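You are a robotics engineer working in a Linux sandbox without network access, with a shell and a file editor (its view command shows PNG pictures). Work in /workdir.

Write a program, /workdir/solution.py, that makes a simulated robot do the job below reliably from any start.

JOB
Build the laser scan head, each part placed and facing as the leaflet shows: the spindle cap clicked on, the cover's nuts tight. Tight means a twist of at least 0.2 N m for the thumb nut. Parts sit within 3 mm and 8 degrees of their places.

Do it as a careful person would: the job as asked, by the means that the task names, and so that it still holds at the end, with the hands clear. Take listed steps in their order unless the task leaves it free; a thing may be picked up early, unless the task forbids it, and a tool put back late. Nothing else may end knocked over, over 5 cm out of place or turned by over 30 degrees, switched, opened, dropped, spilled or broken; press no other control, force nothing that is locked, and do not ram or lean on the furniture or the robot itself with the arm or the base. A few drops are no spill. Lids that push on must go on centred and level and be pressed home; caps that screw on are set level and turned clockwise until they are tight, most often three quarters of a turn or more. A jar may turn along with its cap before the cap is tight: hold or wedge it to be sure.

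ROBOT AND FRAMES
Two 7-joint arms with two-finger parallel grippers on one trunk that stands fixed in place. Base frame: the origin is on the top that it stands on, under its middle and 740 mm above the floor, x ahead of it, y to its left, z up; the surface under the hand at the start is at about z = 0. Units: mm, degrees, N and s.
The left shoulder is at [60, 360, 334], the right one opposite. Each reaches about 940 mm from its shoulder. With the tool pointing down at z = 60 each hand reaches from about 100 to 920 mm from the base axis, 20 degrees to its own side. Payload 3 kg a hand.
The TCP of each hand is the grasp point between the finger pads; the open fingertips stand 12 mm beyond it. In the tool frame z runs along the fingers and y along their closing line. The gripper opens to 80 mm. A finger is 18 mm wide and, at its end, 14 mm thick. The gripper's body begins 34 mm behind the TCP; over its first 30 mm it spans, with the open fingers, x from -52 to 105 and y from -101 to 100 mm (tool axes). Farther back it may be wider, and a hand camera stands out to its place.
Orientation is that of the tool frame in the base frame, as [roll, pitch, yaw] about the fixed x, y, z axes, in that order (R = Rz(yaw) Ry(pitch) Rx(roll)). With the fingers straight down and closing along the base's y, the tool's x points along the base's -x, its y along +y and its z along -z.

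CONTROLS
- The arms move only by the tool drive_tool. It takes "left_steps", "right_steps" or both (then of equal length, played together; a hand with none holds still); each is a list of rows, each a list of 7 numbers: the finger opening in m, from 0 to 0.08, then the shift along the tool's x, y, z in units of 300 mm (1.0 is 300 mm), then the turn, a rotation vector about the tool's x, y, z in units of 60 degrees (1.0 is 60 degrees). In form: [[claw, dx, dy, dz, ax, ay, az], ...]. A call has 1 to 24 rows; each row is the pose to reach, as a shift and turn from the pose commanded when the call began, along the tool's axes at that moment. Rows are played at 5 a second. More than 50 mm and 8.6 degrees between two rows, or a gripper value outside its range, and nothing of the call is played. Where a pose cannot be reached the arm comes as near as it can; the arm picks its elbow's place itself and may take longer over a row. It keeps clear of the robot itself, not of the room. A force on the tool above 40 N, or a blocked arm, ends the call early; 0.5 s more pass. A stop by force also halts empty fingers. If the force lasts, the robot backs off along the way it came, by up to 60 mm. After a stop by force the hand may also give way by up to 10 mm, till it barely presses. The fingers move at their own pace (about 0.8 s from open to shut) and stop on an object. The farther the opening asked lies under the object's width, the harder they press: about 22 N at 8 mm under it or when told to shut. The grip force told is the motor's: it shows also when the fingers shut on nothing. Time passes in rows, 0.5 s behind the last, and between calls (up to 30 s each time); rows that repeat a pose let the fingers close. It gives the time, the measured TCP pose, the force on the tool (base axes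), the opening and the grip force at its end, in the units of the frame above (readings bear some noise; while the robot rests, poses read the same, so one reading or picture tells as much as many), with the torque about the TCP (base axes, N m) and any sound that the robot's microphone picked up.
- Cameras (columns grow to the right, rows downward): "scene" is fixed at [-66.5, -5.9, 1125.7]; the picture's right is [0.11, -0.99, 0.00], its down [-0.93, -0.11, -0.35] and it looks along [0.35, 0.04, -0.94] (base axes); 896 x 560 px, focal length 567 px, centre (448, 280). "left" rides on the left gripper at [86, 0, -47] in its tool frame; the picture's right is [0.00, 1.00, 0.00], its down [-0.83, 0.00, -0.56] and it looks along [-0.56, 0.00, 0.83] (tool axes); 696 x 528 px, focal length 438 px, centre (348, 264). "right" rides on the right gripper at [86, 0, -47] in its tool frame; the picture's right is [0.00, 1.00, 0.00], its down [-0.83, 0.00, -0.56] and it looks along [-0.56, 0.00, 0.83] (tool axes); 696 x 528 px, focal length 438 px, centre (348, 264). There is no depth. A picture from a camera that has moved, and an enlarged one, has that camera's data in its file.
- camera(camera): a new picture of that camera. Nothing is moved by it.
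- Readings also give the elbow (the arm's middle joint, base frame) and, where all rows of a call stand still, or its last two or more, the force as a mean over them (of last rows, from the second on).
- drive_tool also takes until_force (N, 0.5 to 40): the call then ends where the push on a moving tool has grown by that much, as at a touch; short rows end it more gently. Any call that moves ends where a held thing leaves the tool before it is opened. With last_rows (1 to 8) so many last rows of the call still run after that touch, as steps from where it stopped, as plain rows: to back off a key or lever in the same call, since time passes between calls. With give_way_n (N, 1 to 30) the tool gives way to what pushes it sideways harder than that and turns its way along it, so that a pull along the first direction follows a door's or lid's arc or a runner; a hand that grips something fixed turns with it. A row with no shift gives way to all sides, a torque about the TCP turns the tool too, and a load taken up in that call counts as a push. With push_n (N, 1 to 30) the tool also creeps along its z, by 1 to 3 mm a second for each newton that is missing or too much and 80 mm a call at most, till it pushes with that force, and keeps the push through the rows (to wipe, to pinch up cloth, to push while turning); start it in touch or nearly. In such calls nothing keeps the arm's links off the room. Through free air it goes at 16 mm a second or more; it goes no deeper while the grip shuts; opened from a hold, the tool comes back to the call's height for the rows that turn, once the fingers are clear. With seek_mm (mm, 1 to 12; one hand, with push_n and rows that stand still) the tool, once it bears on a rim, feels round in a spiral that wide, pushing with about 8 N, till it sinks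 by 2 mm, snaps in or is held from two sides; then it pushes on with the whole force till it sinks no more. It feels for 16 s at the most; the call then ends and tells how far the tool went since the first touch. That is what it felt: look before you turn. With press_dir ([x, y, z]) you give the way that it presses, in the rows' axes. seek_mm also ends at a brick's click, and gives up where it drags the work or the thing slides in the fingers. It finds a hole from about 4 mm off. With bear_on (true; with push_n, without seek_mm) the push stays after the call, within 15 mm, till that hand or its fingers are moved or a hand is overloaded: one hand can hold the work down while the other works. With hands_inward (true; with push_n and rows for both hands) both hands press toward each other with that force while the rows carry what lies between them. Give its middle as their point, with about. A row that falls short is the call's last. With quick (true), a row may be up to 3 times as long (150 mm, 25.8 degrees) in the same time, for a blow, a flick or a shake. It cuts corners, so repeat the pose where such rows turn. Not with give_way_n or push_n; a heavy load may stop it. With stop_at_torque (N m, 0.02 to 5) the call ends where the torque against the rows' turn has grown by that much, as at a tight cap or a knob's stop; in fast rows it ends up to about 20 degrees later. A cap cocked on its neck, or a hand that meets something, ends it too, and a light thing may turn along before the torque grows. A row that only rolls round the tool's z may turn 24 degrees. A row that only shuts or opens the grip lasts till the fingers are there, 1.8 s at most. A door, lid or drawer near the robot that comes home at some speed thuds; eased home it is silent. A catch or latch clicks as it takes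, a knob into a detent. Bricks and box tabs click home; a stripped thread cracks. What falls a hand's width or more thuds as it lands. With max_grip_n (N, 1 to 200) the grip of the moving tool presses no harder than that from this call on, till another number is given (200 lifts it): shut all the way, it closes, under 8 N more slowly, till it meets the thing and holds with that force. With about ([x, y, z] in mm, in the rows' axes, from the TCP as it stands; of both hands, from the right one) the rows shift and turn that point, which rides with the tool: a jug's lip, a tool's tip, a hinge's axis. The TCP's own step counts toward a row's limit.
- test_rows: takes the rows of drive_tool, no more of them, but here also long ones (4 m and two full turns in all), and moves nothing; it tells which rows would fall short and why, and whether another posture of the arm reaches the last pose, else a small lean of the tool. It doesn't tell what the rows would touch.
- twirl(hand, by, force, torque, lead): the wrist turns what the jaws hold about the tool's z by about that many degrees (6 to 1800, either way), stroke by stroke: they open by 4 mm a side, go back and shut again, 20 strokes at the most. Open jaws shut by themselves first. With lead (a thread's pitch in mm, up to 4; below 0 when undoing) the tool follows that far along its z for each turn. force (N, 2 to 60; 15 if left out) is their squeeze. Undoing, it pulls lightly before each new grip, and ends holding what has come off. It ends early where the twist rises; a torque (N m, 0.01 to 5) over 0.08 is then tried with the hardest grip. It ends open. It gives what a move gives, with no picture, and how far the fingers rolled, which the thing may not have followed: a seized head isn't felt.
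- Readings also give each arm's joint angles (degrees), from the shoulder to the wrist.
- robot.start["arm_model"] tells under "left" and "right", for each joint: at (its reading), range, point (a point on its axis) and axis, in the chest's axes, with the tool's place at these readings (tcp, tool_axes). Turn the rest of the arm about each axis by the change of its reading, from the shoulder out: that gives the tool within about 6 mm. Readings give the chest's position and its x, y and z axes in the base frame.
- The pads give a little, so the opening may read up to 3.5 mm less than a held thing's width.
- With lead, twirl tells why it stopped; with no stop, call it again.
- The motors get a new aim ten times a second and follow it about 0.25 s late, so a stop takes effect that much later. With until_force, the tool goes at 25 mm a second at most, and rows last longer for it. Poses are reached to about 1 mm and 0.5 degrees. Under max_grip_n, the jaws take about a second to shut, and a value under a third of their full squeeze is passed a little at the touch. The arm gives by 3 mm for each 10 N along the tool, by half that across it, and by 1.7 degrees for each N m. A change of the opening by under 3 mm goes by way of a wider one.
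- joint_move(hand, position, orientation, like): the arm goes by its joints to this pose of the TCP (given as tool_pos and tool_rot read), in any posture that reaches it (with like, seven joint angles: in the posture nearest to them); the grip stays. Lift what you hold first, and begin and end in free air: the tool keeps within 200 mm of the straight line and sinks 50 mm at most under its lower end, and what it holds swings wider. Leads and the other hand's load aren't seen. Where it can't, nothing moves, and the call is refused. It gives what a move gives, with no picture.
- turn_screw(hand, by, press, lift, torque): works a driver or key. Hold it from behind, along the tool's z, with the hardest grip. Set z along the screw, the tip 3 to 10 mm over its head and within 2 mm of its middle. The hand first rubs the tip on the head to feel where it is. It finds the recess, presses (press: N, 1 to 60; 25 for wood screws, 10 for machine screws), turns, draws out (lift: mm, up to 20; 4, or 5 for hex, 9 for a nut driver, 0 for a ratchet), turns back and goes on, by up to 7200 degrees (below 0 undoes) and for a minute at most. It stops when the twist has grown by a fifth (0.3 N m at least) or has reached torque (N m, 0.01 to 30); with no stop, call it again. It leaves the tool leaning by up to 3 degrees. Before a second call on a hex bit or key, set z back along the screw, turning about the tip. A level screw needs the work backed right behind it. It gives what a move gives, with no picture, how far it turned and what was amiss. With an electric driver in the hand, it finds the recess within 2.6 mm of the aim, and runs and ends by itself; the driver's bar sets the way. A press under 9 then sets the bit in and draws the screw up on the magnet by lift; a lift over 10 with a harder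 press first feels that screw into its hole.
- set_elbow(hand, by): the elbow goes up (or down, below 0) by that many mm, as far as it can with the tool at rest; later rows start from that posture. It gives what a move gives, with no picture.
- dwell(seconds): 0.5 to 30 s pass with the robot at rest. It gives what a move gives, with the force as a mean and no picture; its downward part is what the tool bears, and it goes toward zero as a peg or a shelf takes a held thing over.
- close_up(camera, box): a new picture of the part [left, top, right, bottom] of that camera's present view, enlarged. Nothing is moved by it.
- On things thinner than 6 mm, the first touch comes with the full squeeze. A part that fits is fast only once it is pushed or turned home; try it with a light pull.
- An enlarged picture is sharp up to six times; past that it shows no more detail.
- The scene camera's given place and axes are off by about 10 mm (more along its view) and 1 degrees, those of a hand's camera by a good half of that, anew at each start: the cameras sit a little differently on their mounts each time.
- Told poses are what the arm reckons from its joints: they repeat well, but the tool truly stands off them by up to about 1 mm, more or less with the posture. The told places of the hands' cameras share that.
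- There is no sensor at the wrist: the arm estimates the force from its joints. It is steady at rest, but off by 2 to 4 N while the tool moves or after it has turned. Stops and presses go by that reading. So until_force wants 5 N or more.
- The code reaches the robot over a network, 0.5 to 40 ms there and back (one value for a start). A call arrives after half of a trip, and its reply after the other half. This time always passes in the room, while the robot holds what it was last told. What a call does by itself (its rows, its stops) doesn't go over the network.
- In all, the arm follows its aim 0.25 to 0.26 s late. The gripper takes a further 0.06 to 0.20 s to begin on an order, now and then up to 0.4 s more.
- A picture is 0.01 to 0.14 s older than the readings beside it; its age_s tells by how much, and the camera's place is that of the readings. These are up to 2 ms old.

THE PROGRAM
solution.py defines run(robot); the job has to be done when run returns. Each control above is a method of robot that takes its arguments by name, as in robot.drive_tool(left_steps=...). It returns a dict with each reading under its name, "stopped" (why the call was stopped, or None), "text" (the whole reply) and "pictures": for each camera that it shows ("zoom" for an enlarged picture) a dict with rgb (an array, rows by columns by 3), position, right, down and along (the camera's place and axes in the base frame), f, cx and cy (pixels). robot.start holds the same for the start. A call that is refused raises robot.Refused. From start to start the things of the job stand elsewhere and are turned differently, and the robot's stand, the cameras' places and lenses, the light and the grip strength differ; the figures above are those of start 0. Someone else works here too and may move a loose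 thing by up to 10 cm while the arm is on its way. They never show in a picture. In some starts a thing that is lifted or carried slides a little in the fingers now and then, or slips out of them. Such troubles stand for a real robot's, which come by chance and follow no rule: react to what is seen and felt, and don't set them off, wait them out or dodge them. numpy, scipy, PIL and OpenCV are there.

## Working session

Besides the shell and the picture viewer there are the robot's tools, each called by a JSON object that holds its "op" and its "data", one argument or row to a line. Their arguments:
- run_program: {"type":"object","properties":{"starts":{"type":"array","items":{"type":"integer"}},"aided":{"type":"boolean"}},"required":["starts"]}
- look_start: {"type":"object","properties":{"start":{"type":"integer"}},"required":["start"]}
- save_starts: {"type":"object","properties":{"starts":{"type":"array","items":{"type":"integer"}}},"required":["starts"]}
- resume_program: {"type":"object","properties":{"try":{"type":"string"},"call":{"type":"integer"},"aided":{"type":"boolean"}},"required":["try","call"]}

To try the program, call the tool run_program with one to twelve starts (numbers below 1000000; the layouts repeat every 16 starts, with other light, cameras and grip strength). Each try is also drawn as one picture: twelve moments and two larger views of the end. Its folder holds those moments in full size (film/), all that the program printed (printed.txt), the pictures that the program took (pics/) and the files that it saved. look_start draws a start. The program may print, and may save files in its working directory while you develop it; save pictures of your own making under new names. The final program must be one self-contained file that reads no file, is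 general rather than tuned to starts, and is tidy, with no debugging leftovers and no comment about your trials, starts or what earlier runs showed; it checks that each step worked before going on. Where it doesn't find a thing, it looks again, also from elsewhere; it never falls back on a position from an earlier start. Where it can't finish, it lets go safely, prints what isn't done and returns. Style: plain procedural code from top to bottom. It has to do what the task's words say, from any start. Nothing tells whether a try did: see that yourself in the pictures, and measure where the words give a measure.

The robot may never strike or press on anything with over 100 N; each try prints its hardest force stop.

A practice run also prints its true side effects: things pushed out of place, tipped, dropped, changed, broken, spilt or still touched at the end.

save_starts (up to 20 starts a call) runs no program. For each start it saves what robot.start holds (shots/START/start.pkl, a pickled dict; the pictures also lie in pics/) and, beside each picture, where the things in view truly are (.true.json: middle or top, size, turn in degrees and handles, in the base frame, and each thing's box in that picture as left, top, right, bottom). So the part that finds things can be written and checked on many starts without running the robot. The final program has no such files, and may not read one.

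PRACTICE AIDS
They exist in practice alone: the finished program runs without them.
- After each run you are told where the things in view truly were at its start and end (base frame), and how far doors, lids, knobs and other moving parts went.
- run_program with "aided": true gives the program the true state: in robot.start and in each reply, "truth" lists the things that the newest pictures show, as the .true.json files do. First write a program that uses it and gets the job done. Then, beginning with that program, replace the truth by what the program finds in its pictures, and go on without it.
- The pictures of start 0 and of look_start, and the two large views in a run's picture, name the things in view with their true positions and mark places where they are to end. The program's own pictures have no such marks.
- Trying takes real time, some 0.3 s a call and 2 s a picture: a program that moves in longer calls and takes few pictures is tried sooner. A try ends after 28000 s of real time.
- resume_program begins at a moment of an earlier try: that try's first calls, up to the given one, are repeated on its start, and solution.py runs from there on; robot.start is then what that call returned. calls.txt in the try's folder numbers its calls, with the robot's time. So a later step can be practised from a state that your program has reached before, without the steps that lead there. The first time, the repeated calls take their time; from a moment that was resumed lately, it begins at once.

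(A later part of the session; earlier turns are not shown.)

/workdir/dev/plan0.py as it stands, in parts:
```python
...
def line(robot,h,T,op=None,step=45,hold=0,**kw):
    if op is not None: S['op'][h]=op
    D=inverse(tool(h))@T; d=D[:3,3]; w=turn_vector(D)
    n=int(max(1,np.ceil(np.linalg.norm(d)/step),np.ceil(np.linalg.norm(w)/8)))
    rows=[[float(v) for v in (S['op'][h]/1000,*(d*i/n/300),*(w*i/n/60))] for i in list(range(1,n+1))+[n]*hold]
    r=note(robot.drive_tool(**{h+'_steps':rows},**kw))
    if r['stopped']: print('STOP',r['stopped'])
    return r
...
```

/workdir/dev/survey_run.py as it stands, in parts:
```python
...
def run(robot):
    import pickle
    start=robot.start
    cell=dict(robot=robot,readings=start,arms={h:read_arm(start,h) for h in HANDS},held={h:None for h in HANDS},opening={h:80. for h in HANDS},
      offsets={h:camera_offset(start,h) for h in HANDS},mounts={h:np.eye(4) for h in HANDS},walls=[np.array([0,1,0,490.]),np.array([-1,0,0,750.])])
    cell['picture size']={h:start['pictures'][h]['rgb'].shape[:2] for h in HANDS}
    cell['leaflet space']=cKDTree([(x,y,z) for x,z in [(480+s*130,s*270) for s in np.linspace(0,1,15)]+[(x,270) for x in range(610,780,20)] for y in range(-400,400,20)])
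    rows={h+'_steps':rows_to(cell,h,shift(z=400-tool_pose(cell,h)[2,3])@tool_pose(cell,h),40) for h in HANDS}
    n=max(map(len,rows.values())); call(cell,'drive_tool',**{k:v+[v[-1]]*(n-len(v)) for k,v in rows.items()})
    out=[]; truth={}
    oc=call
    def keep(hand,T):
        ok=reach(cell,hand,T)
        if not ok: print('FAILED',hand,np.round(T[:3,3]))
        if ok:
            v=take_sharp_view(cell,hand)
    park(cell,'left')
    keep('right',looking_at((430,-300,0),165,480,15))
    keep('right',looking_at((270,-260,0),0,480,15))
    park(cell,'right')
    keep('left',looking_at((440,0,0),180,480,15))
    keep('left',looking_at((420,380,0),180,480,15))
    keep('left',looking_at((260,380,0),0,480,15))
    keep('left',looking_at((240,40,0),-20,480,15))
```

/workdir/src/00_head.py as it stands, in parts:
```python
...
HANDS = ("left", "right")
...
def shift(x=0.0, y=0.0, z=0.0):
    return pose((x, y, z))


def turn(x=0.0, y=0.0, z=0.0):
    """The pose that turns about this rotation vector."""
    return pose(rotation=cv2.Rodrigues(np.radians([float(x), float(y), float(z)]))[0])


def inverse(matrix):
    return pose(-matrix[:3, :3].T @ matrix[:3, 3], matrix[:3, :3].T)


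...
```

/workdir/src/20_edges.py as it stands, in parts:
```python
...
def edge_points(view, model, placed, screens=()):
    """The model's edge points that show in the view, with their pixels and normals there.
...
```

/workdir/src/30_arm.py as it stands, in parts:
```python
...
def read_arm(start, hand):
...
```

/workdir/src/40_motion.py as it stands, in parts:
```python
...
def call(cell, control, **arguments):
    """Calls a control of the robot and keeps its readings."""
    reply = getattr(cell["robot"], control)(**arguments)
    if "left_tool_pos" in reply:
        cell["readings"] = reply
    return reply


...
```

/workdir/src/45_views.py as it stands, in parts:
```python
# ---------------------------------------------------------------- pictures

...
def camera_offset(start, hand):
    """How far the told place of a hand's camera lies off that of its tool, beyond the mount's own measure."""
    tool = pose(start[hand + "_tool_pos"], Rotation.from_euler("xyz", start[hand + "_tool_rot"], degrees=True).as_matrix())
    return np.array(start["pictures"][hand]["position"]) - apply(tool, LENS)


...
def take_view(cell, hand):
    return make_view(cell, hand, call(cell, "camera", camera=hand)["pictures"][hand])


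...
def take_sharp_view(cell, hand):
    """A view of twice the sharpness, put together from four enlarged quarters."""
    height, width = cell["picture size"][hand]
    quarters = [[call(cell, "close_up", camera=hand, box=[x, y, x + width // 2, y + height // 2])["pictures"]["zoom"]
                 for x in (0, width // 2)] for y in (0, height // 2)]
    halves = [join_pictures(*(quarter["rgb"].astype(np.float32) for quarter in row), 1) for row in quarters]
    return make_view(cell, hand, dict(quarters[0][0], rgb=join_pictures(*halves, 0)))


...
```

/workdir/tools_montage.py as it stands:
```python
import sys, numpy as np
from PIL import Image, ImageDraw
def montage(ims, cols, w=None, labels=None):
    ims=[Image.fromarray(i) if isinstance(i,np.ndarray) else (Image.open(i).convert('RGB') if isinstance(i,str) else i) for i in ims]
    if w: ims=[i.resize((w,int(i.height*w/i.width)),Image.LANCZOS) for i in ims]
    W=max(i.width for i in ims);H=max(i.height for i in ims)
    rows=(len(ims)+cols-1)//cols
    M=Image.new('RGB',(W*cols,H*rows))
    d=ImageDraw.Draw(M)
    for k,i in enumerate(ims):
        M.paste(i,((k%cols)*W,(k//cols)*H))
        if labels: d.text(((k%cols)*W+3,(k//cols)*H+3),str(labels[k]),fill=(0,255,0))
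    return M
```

{"op": "run_program", "data": {
  "starts": [0,1,2,3,4,5,7,9,11,12,13,14],
  "aided": true
}}

```text
start 0: the program ran to its end; ended at 28 s after 33 calls; force stops 0; side effects: none; picture: runs/009_start0/film.png
truly, at the start (base frame, mm): scan head chassis middle [218.0, -58.0, 36.0], turned 170.0 degrees; laser module middle [358.0, 304.0, 21.0], turned 80.0 degrees; collimator lens middle [252.0, 109.0, 21.0], turned -53.0 degrees; slit plate middle [145.0, 120.0, 21.0], turned -14.0 degrees; beam shaper middle [237.0, 336.0, 18.0], turned -7.0 degrees; corner mirror middle [177.0, 185.0, 20.0], turned 56.0 degrees; scan lens middle [460.0, 202.0, 18.0], turned 111.0 degrees; sloped mirror middle [374.0, 456.0, 18.0], turned 40.0 degrees; beam sensor middle [420.0, 268.0, 16.0], turned 110.0 degrees; polygon mirror middle [507.0, 273.0, 7.0], turned 36.0 degrees; clear cover middle [283.0, -386.0, 12.0], turned 60.0 degrees; spindle cap middle [294.0, 383.0, 8.0], turned -99.0 degrees; thumb nut middle [500.0, -366.0, 9.0], turned 112.0 degrees; thumb nut middle [471.0, -201.0, 9.0], turned -38.0 degrees; leaflet middle [631.0, -68.0, 133.0], turned -96.0 degrees
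truly, at the end (base frame, mm): scan head chassis middle [218.0, -58.0, 36.0], turned 170.0 degrees; laser module middle [358.0, 304.0, 21.0], turned 80.0 degrees; collimator lens middle [252.0, 109.0, 21.0], turned -53.0 degrees; slit plate middle [145.0, 120.0, 21.0], turned -14.0 degrees; beam shaper middle [237.0, 336.0, 18.0], turned -7.0 degrees; corner mirror middle [177.0, 185.0, 20.0], turned 56.0 degrees; scan lens middle [460.0, 202.0, 18.0], turned 111.0 degrees; sloped mirror middle [374.0, 456.0, 18.0], turned 40.0 degrees; beam sensor middle [420.0, 268.0, 16.0], turned 110.0 degrees; polygon mirror middle [507.0, 273.0, 7.0], turned 36.0 degrees; clear cover middle [283.0, -386.0, 12.0], turned 60.0 degrees; spindle cap middle [294.0, 383.0, 8.0], turned -99.0 degrees; thumb nut middle [500.0, -366.0, 9.0], turned 112.0 degrees; thumb nut middle [471.0, -201.0, 9.0], turned -38.0 degrees; leaflet middle [631.0, -68.0, 133.0], turned -96.0 degrees
cpu 2 calls 34

start 1: the program ran to its end; ended at 25 s after 33 calls; force stops 0; side effects: none; picture: runs/009_start1/film.png
truly, at the start (base frame, mm): scan head chassis middle [337.0, -59.0, 36.0], turned -92.0 degrees; laser module middle [375.0, 430.0, 21.0], turned 151.0 degrees; collimator lens middle [291.0, 120.0, 21.0], turned -94.0 degrees; slit plate middle [481.0, 152.0, 21.0], turned 104.0 degrees; beam shaper middle [419.0, 260.0, 18.0], turned -70.0 degrees; corner mirror middle [478.0, 217.0, 20.0], turned -84.0 degrees; scan lens middle [274.0, 313.0, 18.0], turned 157.0 degrees; polygon mirror middle [485.0, -42.0, 7.0], turned -85.0 degrees; clear cover middle [295.0, -398.0, 12.0], turned -93.0 degrees; thumb nut middle [566.0, -271.0, 9.0], turned 141.0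 degrees; thumb nut middle [576.0, -378.0, 9.0], turned 13.0 degrees; leaflet middle [656.0, 46.0, 133.0], turned -86.0 degrees
truly, at the end (base frame, mm): scan head chassis middle [337.0, -59.0, 36.0], turned -92.0 degrees; laser module middle [375.0, 430.0, 21.0], turned 151.0 degrees; collimator lens middle [291.0, 120.0, 21.0], turned -94.0 degrees; slit plate middle [481.0, 152.0, 21.0], turned 104.0 degrees; beam shaper middle [419.0, 260.0, 18.0], turned -70.0 degrees; corner mirror middle [478.0, 217.0, 20.0], turned -84.0 degrees; scan lens middle [274.0, 313.0, 18.0], turned 157.0 degrees; sloped mirror middle [100.0, 25.0, 18.0], turned 69.0 degrees; beam sensor middle [136.0, 257.0, 16.0], turned 101.0 degrees; polygon mirror middle [485.0, -42.0, 7.0], turned -85.0 degrees; clear cover middle [295.0, -398.0, 12.0], turned -93.0 degrees; spindle cap middle [106.0, 94.0, 8.0], turned -28.0 degrees; thumb nut middle [566.0, -271.0, 9.0], turned 141.0 degrees; thumb nut middle [576.0, -378.0, 9.0], turned 13.0 degrees; leaflet middle [656.0, 46.0, 133.0], turned -86.0 degrees
cpu 2 calls 34

start 2: the program ran to its end; ended at 25 s after 33 calls; force stops 0; side effects: none; picture: runs/009_start2/film.png
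truly, at the start (base frame, mm): scan head chassis middle [275.0, -46.0, 36.0], turned 8.0 degrees; laser module middle [341.0, 439.0, 21.0], turned -67.0 degrees; collimator lens middle [471.0, 5.0, 21.0], turned -27.0 degrees; slit plate middle [329.0, 109.0, 21.0], turned 87.0 degrees; beam shaper middle [119.0, 93.0, 18.0], turned -57.0 degrees; corner mirror middle [547.0, 260.0, 20.0], turned -137.0 degrees; scan lens middle [436.0, 240.0, 18.0], turned -159.0 degrees; sloped mirror middle [247.0, 127.0, 18.0], turned -156.0 degrees; beam sensor middle [69.0, 142.0, 16.0], turned 85.0 degrees; polygon mirror middle [400.0, 161.0, 7.0], turned -15.0 degrees; clear cover middle [297.0, -364.0, 12.0], turned 151.0 degrees; spindle cap middle [186.0, 188.0, 8.0], turned 152.0 degrees; thumb nut middle [591.0, -367.0, 9.0], turned -6.0 degrees; thumb nut middle [538.0, -358.0, 9.0], turned 77.0 degrees; leaflet middle [622.0, -97.0, 133.0], turned -88.0 degrees
truly, at the end (base frame, mm): scan head chassis middle [275.0, -46.0, 36.0], turned 8.0 degrees; laser module middle [341.0, 439.0, 21.0], turned -67.0 degrees; collimator lens middle [471.0, 5.0, 21.0], turned -27.0 degrees; slit plate middle [329.0, 109.0, 21.0], turned 87.0 degrees; beam shaper middle [119.0, 93.0, 18.0], turned -57.0 degrees; corner mirror middle [547.0, 260.0, 20.0], turned -137.0 degrees; scan lens middle [436.0, 240.0, 18.0], turned -159.0 degrees; sloped mirror middle [247.0, 127.0, 18.0], turned -156.0 degrees; beam sensor middle [69.0, 142.0, 16.0], turned 85.0 degrees; polygon mirror middle [400.0, 161.0, 7.0], turned -15.0 degrees; clear cover middle [297.0, -364.0, 12.0], turned 151.0 degrees; spindle cap middle [186.0, 188.0, 8.0], turned 152.0 degrees; thumb nut middle [591.0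, -367.0, 9.0], turned -6.0 degrees; thumb nut middle [538.0, -358.0, 9.0], turned 77.0 degrees; leaflet middle [622.0, -97.0, 133.0], turned -88.0 degrees
cpu 2 calls 34

start 3: the program ran to its end; ended at 27 s after 33 calls; force stops 0; side effects: none; picture: runs/009_start3/film.png
truly, at the start (base frame, mm): scan head chassis middle [321.0, -63.0, 36.0], turned -87.0 degrees; laser module middle [445.0, 326.0, 21.0], turned -20.0 degrees; collimator lens middle [454.0, 68.0, 21.0], turned 150.0 degrees; slit plate middle [132.0, 221.0, 21.0], turned 25.0 degrees; beam shaper middle [150.0, -8.0, 18.0], turned -106.0 degrees; corner mirror middle [188.0, 77.0, 20.0], turned 103.0 degrees; scan lens middle [389.0, 399.0, 18.0], turned 144.0 degrees; sloped mirror middle [321.0, 200.0, 18.0], turned -99.0 degrees; beam sensor middle [300.0, 151.0, 16.0], turned -172.0 degrees; polygon mirror middle [499.0, 155.0, 7.0], turned 144.0 degrees; clear cover middle [339.0, -427.0, 12.0], turned -94.0 degrees; spindle cap middle [129.0, 85.0, 8.0], turned -35.0 degrees; thumb nut middle [171.0, -84.0, 9.0], turned 37.0 degrees; thumb nut middle [212.0, -263.0, 9.0], turned -82.0 degrees; leaflet middle [622.0, -124.0, 133.0], turned -93.0 degrees
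truly, at the end (base frame, mm): scan head chassis middle [321.0, -63.0, 36.0], turned -87.0 degrees; laser module middle [445.0, 326.0, 21.0], turned -20.0 degrees; collimator lens middle [454.0, 68.0, 21.0], turned 150.0 degrees; slit plate middle [132.0, 221.0, 21.0], turned 25.0 degrees; beam shaper middle [150.0, -8.0, 18.0], turned -106.0 degrees; corner mirror middle [188.0, 77.0, 20.0], turned 103.0 degrees; scan lens middle [389.0, 399.0, 18.0], turned 144.0 degrees; sloped mirror middle [321.0, 200.0, 18.0], turned -99.0 degrees; beam sensor middle [300.0, 151.0, 16.0], turned -172.0 degrees; polygon mirror middle [499.0, 155.0, 7.0], turned 144.0 degrees; clear cover middle [339.0, -427.0, 12.0], turned -94.0 degrees; spindle cap middle [129.0, 85.0, 8.0], turned -35.0 degrees; thumb nut middle [171.0, -84.0, 9.0], turned 37.0 degrees; thumb nut middle [212.0, -263.0, 9.0], turned -82.0 degrees; leaflet middle [622.0, -124.0, 133.0], turned -93.0 degrees
cpu 3 calls 34

start 4: the program ran to its end; ended at 25 s after 33 calls; force stops 0; side effects: none; picture: runs/009_start4/film.png
truly, at the start (base frame, mm): scan head chassis middle [283.0, -34.0, 36.0], turned 77.0 degrees; laser module middle [471.0, 71.0, 21.0], turned 135.0 degrees; collimator lens middle [443.0, 216.0, 21.0], turned 22.0 degrees; slit plate middle [504.0, 174.0, 21.0], turned 71.0 degrees; beam shaper middle [502.0, -34.0, 18.0], turned 39.0 degrees; corner mirror middle [245.0, 229.0, 20.0], turned -102.0 degrees; scan lens middle [368.0, 254.0, 18.0], turned 75.0 degrees; sloped mirror middle [227.0, 331.0, 18.0], turned 174.0 degrees; beam sensor middle [186.0, 170.0, 16.0], turned -163.0 degrees; polygon mirror middle [485.0, -130.0, 7.0], turned 174.0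 degrees; clear cover middle [340.0, -485.0, 12.0], turned -177.0 degrees; spindle cap middle [539.0, 341.0, 8.0], turned -99.0 degrees; thumb nut middle [365.0, -308.0, 9.0], turned -4.0 degrees; thumb nut middle [420.0, -267.0, 9.0], turned -143.0 degrees; leaflet middle [655.0, -44.0, 133.0], turned -86.0 degrees
truly, at the end (base frame, mm): scan head chassis middle [283.0, -34.0, 36.0], turned 77.0 degrees; laser module middle [471.0, 71.0, 21.0], turned 135.0 degrees; collimator lens middle [443.0, 216.0, 21.0], turned 22.0 degrees; slit plate middle [504.0, 174.0, 21.0], turned 71.0 degrees; beam shaper middle [502.0, -34.0, 18.0], turned 39.0 degrees; corner mirror middle [245.0, 229.0, 20.0], turned -102.0 degrees; scan lens middle [368.0, 254.0, 18.0], turned 75.0 degrees; sloped mirror middle [227.0, 331.0, 18.0], turned 174.0 degrees; beam sensor middle [186.0, 170.0, 16.0], turned -163.0 degrees; polygon mirror middle [485.0, -130.0, 7.0], turned 174.0 degrees; clear cover middle [340.0, -485.0, 12.0], turned -177.0 degrees; spindle cap middle [539.0, 341.0, 8.0], turned -99.0 degrees; thumb nut middle [365.0, -308.0, 9.0], turned -4.0 degrees; thumb nut middle [420.0, -267.0, 9.0], turned -143.0 degrees; leaflet middle [655.0, -44.0, 133.0], turned -86.0 degrees
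cpu 2 calls 34

start 5: the program ran to its end; ended at 26 s after 33 calls; force stops 0; side effects: none; picture: runs/009_start5/film.png
truly, at the start (base frame, mm): scan head chassis middle [263.0, 24.0, 36.0], turned 141.0 degrees; laser module middle [542.0, 318.0, 21.0], turned -33.0 degrees; collimator lens middle [420.0, 376.0, 21.0], turned 77.0 degrees; slit plate middle [261.0, 349.0, 21.0], turned 176.0 degrees; beam shaper middle [356.0, 391.0, 18.0], turned -112.0 degrees; corner mirror middle [175.0, 508.0, 20.0], turned -126.0 degrees; scan lens middle [342.0, 257.0, 18.0], turned 73.0 degrees; sloped mirror middle [265.0, 227.0, 18.0], turned -37.0 degrees; beam sensor middle [476.0, 431.0, 16.0], turned 117.0 degrees; polygon mirror middle [444.0, 299.0, 7.0], turned -13.0 degrees; clear cover middle [243.0, -339.0, 12.0], turned -107.0 degrees; spindle cap middle [212.0, 230.0, 8.0], turned 153.0 degrees; thumb nut middle [494.0, -264.0, 9.0], turned -88.0 degrees; thumb nut middle [509.0, -29.0, 9.0], turned 110.0 degrees; leaflet middle [657.0, -22.0, 133.0], turned -90.0 degrees
truly, at the end (base frame, mm): scan head chassis middle [263.0, 24.0, 36.0], turned 141.0 degrees; laser module middle [542.0, 318.0, 21.0], turned -33.0 degrees; collimator lens middle [420.0, 376.0, 21.0], turned 77.0 degrees; slit plate middle [261.0, 349.0, 21.0], turned 176.0 degrees; beam shaper middle [356.0, 391.0, 18.0], turned -112.0 degrees; corner mirror middle [175.0, 508.0, 20.0], turned -126.0 degrees; scan lens middle [342.0, 257.0, 18.0], turned 73.0 degrees; sloped mirror middle [265.0, 227.0, 18.0], turned -37.0 degrees; beam sensor middle [476.0, 431.0, 16.0], turned 117.0 degrees; polygon mirror middle [444.0, 299.0, 7.0], turned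 -13.0 degrees; clear cover middle [243.0, -339.0, 12.0], turned -107.0 degrees; spindle cap middle [212.0, 230.0, 8.0], turned 153.0 degrees; thumb nut middle [494.0, -264.0, 9.0], turned -88.0 degrees; thumb nut middle [509.0, -29.0, 9.0], turned 110.0 degrees; leaflet middle [657.0, -22.0, 133.0], turned -90.0 degrees
cpu 2 calls 34

start 7: the program ran to its end; ended at 25 s after 33 calls; force stops 0; side effects: none; picture: runs/009_start7/film.png
truly, at the start (base frame, mm): scan head chassis middle [240.0, -13.0, 36.0], turned 8.0 degrees; laser module middle [381.0, 242.0, 21.0], turned 118.0 degrees; collimator lens middle [439.0, 260.0, 21.0], turned -36.0 degrees; slit plate middle [280.0, 256.0, 21.0], turned -13.0 degrees; beam shaper middle [461.0, -38.0, 18.0], turned -56.0 degrees; corner mirror middle [183.0, 254.0, 20.0], turned 59.0 degrees; scan lens middle [426.0, 35.0, 18.0], turned -14.0 degrees; sloped mirror middle [453.0, 118.0, 18.0], turned -172.0 degrees; beam sensor middle [391.0, 140.0, 16.0], turned 62.0 degrees; polygon mirror middle [491.0, -113.0, 7.0], turned -161.0 degrees; clear cover middle [291.0, -389.0, 12.0], turned -51.0 degrees; spindle cap middle [286.0, 142.0, 8.0], turned -164.0 degrees; thumb nut middle [493.0, -375.0, 9.0], turned -116.0 degrees; thumb nut middle [269.0, -189.0, 9.0], turned -125.0 degrees; leaflet middle [671.0, -14.0, 133.0], turned -90.0 degrees
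truly, at the end (base frame, mm): scan head chassis middle [240.0, -13.0, 36.0], turned 8.0 degrees; laser module middle [381.0, 242.0, 21.0], turned 118.0 degrees; collimator lens middle [439.0, 260.0, 21.0], turned -36.0 degrees; slit plate middle [280.0, 256.0, 21.0], turned -13.0 degrees; beam shaper middle [461.0, -38.0, 18.0], turned -56.0 degrees; corner mirror middle [183.0, 254.0, 20.0], turned 59.0 degrees; scan lens middle [426.0, 35.0, 18.0], turned -14.0 degrees; sloped mirror middle [453.0, 118.0, 18.0], turned -172.0 degrees; beam sensor middle [391.0, 140.0, 16.0], turned 62.0 degrees; polygon mirror middle [491.0, -113.0, 7.0], turned -161.0 degrees; clear cover middle [291.0, -389.0, 12.0], turned -51.0 degrees; spindle cap middle [286.0, 142.0, 8.0], turned -164.0 degrees; thumb nut middle [493.0, -375.0, 9.0], turned -116.0 degrees; thumb nut middle [269.0, -189.0, 9.0], turned -125.0 degrees
cpu 2 calls 34

start 9: the program ran to its end; ended at 26 s after 33 calls; force stops 0; side effects: none; picture: runs/009_start9/film.png
truly, at the start (base frame, mm): scan head chassis middle [263.0, 90.0, 36.0], turned -164.0 degrees; laser module middle [508.0, 287.0, 21.0], turned -13.0 degrees; collimator lens middle [508.0, -67.0, 21.0], turned -43.0 degrees; slit plate middle [370.0, 303.0, 21.0], turned 57.0 degrees; beam shaper middle [505.0, 141.0, 18.0], turned 93.0 degrees; corner mirror middle [459.0, 221.0, 20.0], turned -139.0 degrees; scan lens middle [521.0, 354.0, 18.0], turned 98.0 degrees; sloped mirror middle [199.0, 539.0, 18.0], turned -143.0 degrees; beam sensor middle [348.0, 252.0, 16.0], turned 124.0 degrees; polygon mirror middle [417.0, 376.0, 7.0], turned 61.0 degrees; clear cover middle [291.0, -298.0, 12.0],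 turned -102.0 degrees; spindle cap middle [173.0, 327.0, 8.0], turned -15.0 degrees; thumb nut middle [519.0, -305.0, 9.0], turned -74.0 degrees; thumb nut middle [491.0, -141.0, 9.0], turned -122.0 degrees; leaflet middle [653.0, 28.0, 133.0], turned -88.0 degrees
truly, at the end (base frame, mm): scan head chassis middle [263.0, 90.0, 36.0], turned -164.0 degrees; laser module middle [508.0, 287.0, 21.0], turned -13.0 degrees; collimator lens middle [508.0, -67.0, 21.0], turned -43.0 degrees; slit plate middle [370.0, 303.0, 21.0], turned 57.0 degrees; beam shaper middle [505.0, 141.0, 18.0], turned 93.0 degrees; corner mirror middle [459.0, 221.0, 20.0], turned -139.0 degrees; scan lens middle [521.0, 354.0, 18.0], turned 98.0 degrees; sloped mirror middle [199.0, 539.0, 18.0], turned -143.0 degrees; beam sensor middle [348.0, 252.0, 16.0], turned 124.0 degrees; polygon mirror middle [417.0, 376.0, 7.0], turned 61.0 degrees; clear cover middle [291.0, -298.0, 12.0], turned -102.0 degrees; spindle cap middle [173.0, 327.0, 8.0], turned -15.0 degrees; thumb nut middle [519.0, -305.0, 9.0], turned -74.0 degrees; thumb nut middle [491.0, -141.0, 9.0], turned -122.0 degrees; leaflet middle [653.0, 28.0, 133.0], turned -88.0 degrees
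cpu 3 calls 34

start 11: the program ran to its end; ended at 26 s after 33 calls; force stops 0; side effects: none; picture: runs/009_start11/film.png
truly, at the start (base frame, mm): scan head chassis middle [382.0, -46.0, 36.0], turned -118.0 degrees; laser module middle [420.0, 206.0, 21.0], turned 160.0 degrees; collimator lens middle [97.0, 72.0, 21.0], turned 35.0 degrees; slit plate middle [307.0, 254.0, 21.0], turned 70.0 degrees; beam shaper middle [175.0, 222.0, 18.0], turned -51.0 degrees; corner mirror middle [310.0, 404.0, 20.0], turned -103.0 degrees; scan lens middle [382.0, 279.0, 18.0], turned 3.0 degrees; sloped mirror middle [243.0, 198.0, 18.0], turned 10.0 degrees; beam sensor middle [323.0, 190.0, 16.0], turned -149.0 degrees; polygon mirror middle [167.0, -30.0, 7.0], turned -134.0 degrees; clear cover middle [230.0, -416.0, 12.0], turned -80.0 degrees; spindle cap middle [241.0, 430.0, 8.0], turned -2.0 degrees; thumb nut middle [584.0, -429.0, 9.0], turned -127.0 degrees; thumb nut middle [549.0, -295.0, 9.0], turned -124.0 degrees; leaflet middle [664.0, -42.0, 133.0], turned -91.0 degrees
truly, at the end (base frame, mm): scan head chassis middle [382.0, -46.0, 36.0], turned -118.0 degrees; laser module middle [420.0, 206.0, 21.0], turned 160.0 degrees; collimator lens middle [97.0, 72.0, 21.0], turned 35.0 degrees; slit plate middle [307.0, 254.0, 21.0], turned 70.0 degrees; beam shaper middle [175.0, 222.0, 18.0], turned -51.0 degrees; corner mirror middle [310.0, 404.0, 20.0], turned -103.0 degrees; scan lens middle [382.0, 279.0, 18.0], turned 3.0 degrees; sloped mirror middle [243.0, 198.0, 18.0], turned 10.0 degrees; beam sensor middle [323.0, 190.0, 16.0], turned -149.0 degrees; polygon mirror middle [167.0, -30.0, 7.0], turned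 -134.0 degrees; clear cover middle [230.0, -416.0, 12.0], turned -80.0 degrees; spindle cap middle [241.0, 430.0, 8.0], turned -2.0 degrees; thumb nut middle [584.0, -429.0, 9.0], turned -127.0 degrees; thumb nut middle [549.0, -295.0, 9.0], turned -124.0 degrees
cpu 2 calls 34

start 12: the program ran to its end; ended at 27 s after 33 calls; force stops 0; side effects: none; picture: runs/009_start12/film.png
truly, at the start (base frame, mm): scan head chassis middle [298.0, -54.0, 36.0], turned -87.0 degrees; laser module middle [386.0, 141.0, 21.0], turned -16.0 degrees; collimator lens middle [309.0, 224.0, 21.0], turned 90.0 degrees; slit plate middle [410.0, 366.0, 21.0], turned -143.0 degrees; beam shaper middle [222.0, 399.0, 18.0], turned 85.0 degrees; corner mirror middle [456.0, 362.0, 20.0], turned -178.0 degrees; scan lens middle [266.0, 156.0, 18.0], turned -14.0 degrees; sloped mirror middle [211.0, 173.0, 18.0], turned -20.0 degrees; beam sensor middle [118.0, 85.0, 16.0], turned -8.0 degrees; polygon mirror middle [328.0, 311.0, 7.0], turned -16.0 degrees; clear cover middle [285.0, -381.0, 12.0], turned -80.0 degrees; spindle cap middle [459.0, 85.0, 8.0], turned -165.0 degrees; thumb nut middle [468.0, -382.0, 9.0], turned -47.0 degrees; thumb nut middle [92.0, -49.0, 9.0], turned -179.0 degrees; leaflet middle [590.0, -3.0, 133.0], turned -91.0 degrees
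truly, at the end (base frame, mm): scan head chassis middle [298.0, -54.0, 36.0], turned -87.0 degrees; laser module middle [386.0, 141.0, 21.0], turned -16.0 degrees; collimator lens middle [309.0, 224.0, 21.0], turned 90.0 degrees; slit plate middle [410.0, 366.0, 21.0], turned -143.0 degrees; beam shaper middle [222.0, 399.0, 18.0], turned 85.0 degrees; corner mirror middle [456.0, 362.0, 20.0], turned -178.0 degrees; scan lens middle [266.0, 156.0, 18.0], turned -14.0 degrees; sloped mirror middle [211.0, 173.0, 18.0], turned -20.0 degrees; beam sensor middle [118.0, 85.0, 16.0], turned -8.0 degrees; polygon mirror middle [328.0, 311.0, 7.0], turned -16.0 degrees; clear cover middle [285.0, -381.0, 12.0], turned -80.0 degrees; spindle cap middle [459.0, 85.0, 8.0], turned -165.0 degrees; thumb nut middle [468.0, -382.0, 9.0], turned -47.0 degrees; thumb nut middle [92.0, -49.0, 9.0], turned -179.0 degrees; leaflet middle [590.0, -3.0, 133.0], turned -91.0 degrees
cpu 3 calls 34

start 13: the program ran to its end; ended at 26 s after 33 calls; force stops 0; side effects: none; picture: runs/009_start13/film.png
truly, at the start (base frame, mm): scan head chassis middle [240.0, -181.0, 36.0], turned -6.0 degrees; laser module middle [411.0, 101.0, 21.0], turned -46.0 degrees; collimator lens middle [519.0, 340.0, 21.0], turned 154.0 degrees; slit plate middle [283.0, 307.0, 21.0], turned 59.0 degrees; beam shaper middle [217.0, 341.0, 18.0], turned 167.0 degrees; corner mirror middle [342.0, -26.0, 20.0], turned 55.0 degrees; scan lens middle [310.0, 126.0, 18.0], turned -137.0 degrees; sloped mirror middle [476.0, 211.0, 18.0], turned 169.0 degrees; beam sensor middle [248.0, 225.0, 16.0], turned 22.0 degrees; polygon mirror middle [169.0, 119.0, 7.0], turned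 -58.0 degrees; clear cover middle [241.0, -461.0, 12.0], turned 95.0 degrees; spindle cap middle [311.0, 368.0, 8.0], turned 120.0 degrees; thumb nut middle [458.0, -300.0, 9.0], turned 157.0 degrees; thumb nut middle [482.0, -169.0, 9.0], turned -101.0 degrees; leaflet middle [651.0, -92.0, 133.0], turned -86.0 degrees
truly, at the end (base frame, mm): scan head chassis middle [240.0, -181.0, 36.0], turned -6.0 degrees; laser module middle [411.0, 101.0, 21.0], turned -46.0 degrees; collimator lens middle [519.0, 340.0, 21.0], turned 154.0 degrees; slit plate middle [283.0, 307.0, 21.0], turned 59.0 degrees; beam shaper middle [217.0, 341.0, 18.0], turned 167.0 degrees; corner mirror middle [342.0, -26.0, 20.0], turned 55.0 degrees; scan lens middle [310.0, 126.0, 18.0], turned -137.0 degrees; sloped mirror middle [476.0, 211.0, 18.0], turned 169.0 degrees; beam sensor middle [248.0, 225.0, 16.0], turned 22.0 degrees; polygon mirror middle [169.0, 119.0, 7.0], turned -58.0 degrees; clear cover middle [241.0, -461.0, 12.0], turned 95.0 degrees; spindle cap middle [311.0, 368.0, 8.0], turned 120.0 degrees; thumb nut middle [458.0, -300.0, 9.0], turned 157.0 degrees; thumb nut middle [482.0, -169.0, 9.0], turned -101.0 degrees
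cpu 2 calls 34

start 14: the program ran to its end; ended at 25 s after 33 calls; force stops 0; side effects: none; picture: runs/009_start14/film.png
truly, at the start (base frame, mm): scan head chassis middle [240.0, -67.0, 36.0], turned -107.0 degrees; laser module middle [277.0, 193.0, 21.0], turned -6.0 degrees; collimator lens middle [413.0, 86.0, 21.0], turned -101.0 degrees; slit plate middle [411.0, 212.0, 21.0], turned -25.0 degrees; beam shaper middle [204.0, 311.0, 18.0], turned 130.0 degrees; corner mirror middle [374.0, 336.0, 20.0], turned -135.0 degrees; scan lens middle [433.0, -48.0, 18.0], turned -29.0 degrees; sloped mirror middle [185.0, 133.0, 18.0], turned 87.0 degrees; beam sensor middle [337.0, 397.0, 16.0], turned 61.0 degrees; polygon mirror middle [499.0, 36.0, 7.0], turned 24.0 degrees; clear cover middle [291.0, -424.0, 12.0], turned 112.0 degrees; spindle cap middle [119.0, 189.0, 8.0], turned 71.0 degrees; thumb nut middle [519.0, -275.0, 9.0], turned -150.0 degrees; thumb nut middle [582.0, -438.0, 9.0], turned -98.0 degrees; leaflet middle [666.0, -94.0, 133.0], turned -90.0 degrees
truly, at the end (base frame, mm): scan head chassis middle [240.0, -67.0, 36.0], turned -107.0 degrees; laser module middle [277.0, 193.0, 21.0], turned -6.0 degrees; collimator lens middle [413.0, 86.0, 21.0], turned -101.0 degrees; slit plate middle [411.0, 212.0, 21.0], turned -25.0 degrees; beam shaper middle [204.0, 311.0, 18.0], turned 130.0 degrees; corner mirror middle [374.0, 336.0, 20.0], turned -135.0 degrees; scan lens middle [433.0, -48.0, 18.0], turned -29.0 degrees; sloped mirror middle [185.0, 133.0, 18.0], turned 87.0 degrees; beam sensor middle [337.0, 397.0, 16.0], turned 61.0 degrees; polygon mirror middle [499.0, 36.0, 7.0], turned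 24.0 degrees; clear cover middle [291.0, -424.0, 12.0], turned 112.0 degrees; spindle cap middle [119.0, 189.0, 8.0], turned 71.0 degrees; thumb nut middle [519.0, -275.0, 9.0], turned -150.0 degrees; thumb nut middle [582.0, -438.0, 9.0], turned -98.0 degrees
cpu 2 calls 34
```

```bash
cd /workdir && cat > dev/lib.py <<'EOF'
import pickle,sys,glob,time,json,os
sys.path.insert(0,'/workdir')
for f in sorted(glob.glob('/workdir/src/*.py')): exec(compile(open(f).read(),f,'exec'))
from tools_montage import montage
np.set_printoptions(precision=2,suppress=True,linewidth=170)
def load_log(path):
    log=pickle.load(open(path if path.endswith('.pkl') else f'/workdir/runs/{path}/log.pkl','rb'))
    return log
def unpack(r):
    if isinstance(r,str): return r
    r=dict(r); r['pictures']={k:dict(p,rgb=cv2.imdecode(p['rgb'],cv2.IMREAD_UNCHANGED)) for k,p in r['pictures'].items()}
    return r
class Refused(Exception): pass
class Replay:
    Refused=Refused
    def __init__(s,log): s.log=log; s.k=1; s.start=unpack(log[0][2])
    def __getattr__(s,name):
        def control(**a):
            n,_,r=s.log[s.k]
            if n!=name: raise SystemExit(f'replay diverged at call {s.k}: {name} vs logged {n}')
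            s.k+=1
            if isinstance(r,str): raise Refused(r)
            return unpack(r)
        return control
def bare_cell(robot):
    start=robot.start
    cell=dict(robot=robot,readings=start,arms={h:read_arm(start,h) for h in HANDS},held={h:None for h in HANDS},opening={h:80. for h in HANDS},
      offsets={h:camera_offset(start,h) for h in HANDS},mounts={h:np.eye(4) for h in HANDS},walls=[np.array([0,1,0,490.]),np.array([-1,0,0,750.])])
    cell['picture size']={h:start['pictures'][h]['rgb'].shape[:2] for h in HANDS}
    return cell
def log_views(log):
    """all views of a log: (call number, view)"""
    robot=Replay(log); cell=bare_cell(robot); out=[]
    while robot.k<len(log):
        n,a,r=log[robot.k]; k=robot.k
        if n=='close_up' and a['box'][:2]==[0,0] and all(l[0]=='close_up' for l in log[k:k+4]): v=take_sharp_view(cell,a['camera'])
        elif n=='camera' and a['camera']!='scene': v=take_view(cell,a['camera'])
        else:
            robot.k+=1
            if not isinstance(r,str) and 'left_tool_pos' in r: cell['readings']=r
            continue
        v['call']=k; out.append(v)
    return cell,out
OFF={'laser module':4.8,'beam sensor':2.8}
def truth_of(log):
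    T={}
    for n,a,r in log:
        if isinstance(r,str): continue
        for t in r.get('truth') or []:
            kind=t['name'].replace('scan head ','')
            P=shift(t['centre'][0],t['centre'][1],0)@turn(z=t['yaw'])@shift(-OFF.get(kind,0))
            T[(kind,round(t['centre'][0]),round(t['centre'][1])) if kind=='thumb nut' else (kind,)]=(kind,P)
    return list(T.values())
def u8(im): return np.clip(im+.5,0,255).astype(np.uint8)
def overlay(view,items,crop=None,scale=1,colour=(0,255,255),im=None):
    im=u8(view['image']) if im is None else im
    if scale!=1: im=cv2.resize(im,None,fx=scale,fy=scale,interpolation=cv2.INTER_CUBIC)
    allp=[]
    for model,P in items:
        s,px,n=edge_points(view,model,inverse(view['camera'])@P); px=(px+.5)*scale-.5; allp.append(px)
        for p,k in zip(px,n):
            t=np.array([k[1],-k[0]])*1.2
            cv2.line(im,tuple(((p-t)*16).astype(int)),tuple(((p+t)*16).astype(int)),colour,1,cv2.LINE_AA,4)
    if crop and allp and len(allp[0]):
        a=allp[0]; lo=np.maximum(a.min(0)-crop,0).astype(int); hi=(a.max(0)+crop).astype(int); im=im[lo[1]:hi[1],lo[0]:hi[0]]
    return im
def six(x): return shift(*x[:3])@turn(*x[3:6])
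SURVEYS=[0,1,2,3,4,5,7,9,11,12,13,14]
EOF
python - <<'EOF'
exec(open('/workdir/dev/lib.py').read())
ims=[];ims2=[]
for s in SURVEYS:
    log=load_log(f'009_start{s}'); cell,V=log_views(log); T=truth_of(log)
    print(s,len(V),len(T),[round(v['noise'],1) for v in V],V[0]['f'],V[2]['f'])
    ims.append(u8(V[5]['image'])); ims2.append(u8(V[0]['image']))
montage(ims,4,490,SURVEYS).save('view/a.png'); montage(ims2,4,490,SURVEYS).save('view/b.png')
EOF
```

```text
0 6 15 [np.float32(1.8), np.float32(1.9), np.float32(2.0), np.float32(1.9), np.float32(1.9), np.float32(2.0)] 876.4 876.4
1 6 15 [np.float32(1.7), np.float32(1.9), np.float32(3.1), np.float32(3.1), np.float32(2.9), np.float32(3.0)] 876.4 876.4
2 6 15 [np.float32(1.7), np.float32(2.0), np.float32(2.6), np.float32(2.6), np.float32(2.5), np.float32(2.6)] 876.4 876.4
3 6 15 [np.float32(2.2), np.float32(2.4), np.float32(2.5), np.float32(2.4), np.float32(2.3), np.float32(2.3)] 876.4 876.4
4 6 15 [np.float32(2.7), np.float32(2.9), np.float32(2.3), np.float32(2.3), np.float32(2.1), np.float32(2.4)] 876.4 876.4
5 6 15 [np.float32(1.9), np.float32(2.1), np.float32(1.7), np.float32(1.9), np.float32(1.7), np.float32(1.8)] 876.4 876.4
7 6 15 [np.float32(2.8), np.float32(3.0), np.float32(1.9), np.float32(2.0), np.float32(1.9), np.float32(1.9)] 876.4 876.4
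9 6 15 [np.float32(1.7), np.float32(1.8), np.float32(2.7), np.float32(3.0), np.float32(2.7), np.float32(2.8)] 876.4 876.4
11 6 15 [np.float32(2.1), np.float32(2.5), np.float32(2.7), np.float32(2.9), np.float32(2.7), np.float32(2.7)] 876.4 876.4
12 6 15 [np.float32(2.2), np.float32(2.4), np.float32(3.1), np.float32(2.9), np.float32(2.9), np.float32(2.8)] 876.4 876.4
13 6 15 [np.float32(1.8), np.float32(2.1), np.float32(2.1), np.float32(2.1), np.float32(2.1), np.float32(2.1)] 876.4 876.4
14 6 15 [np.float32(1.7), np.float32(2.0), np.float32(2.2), np.float32(2.1), np.float32(2.1), np.float32(2.2)] 876.4 876.4
```

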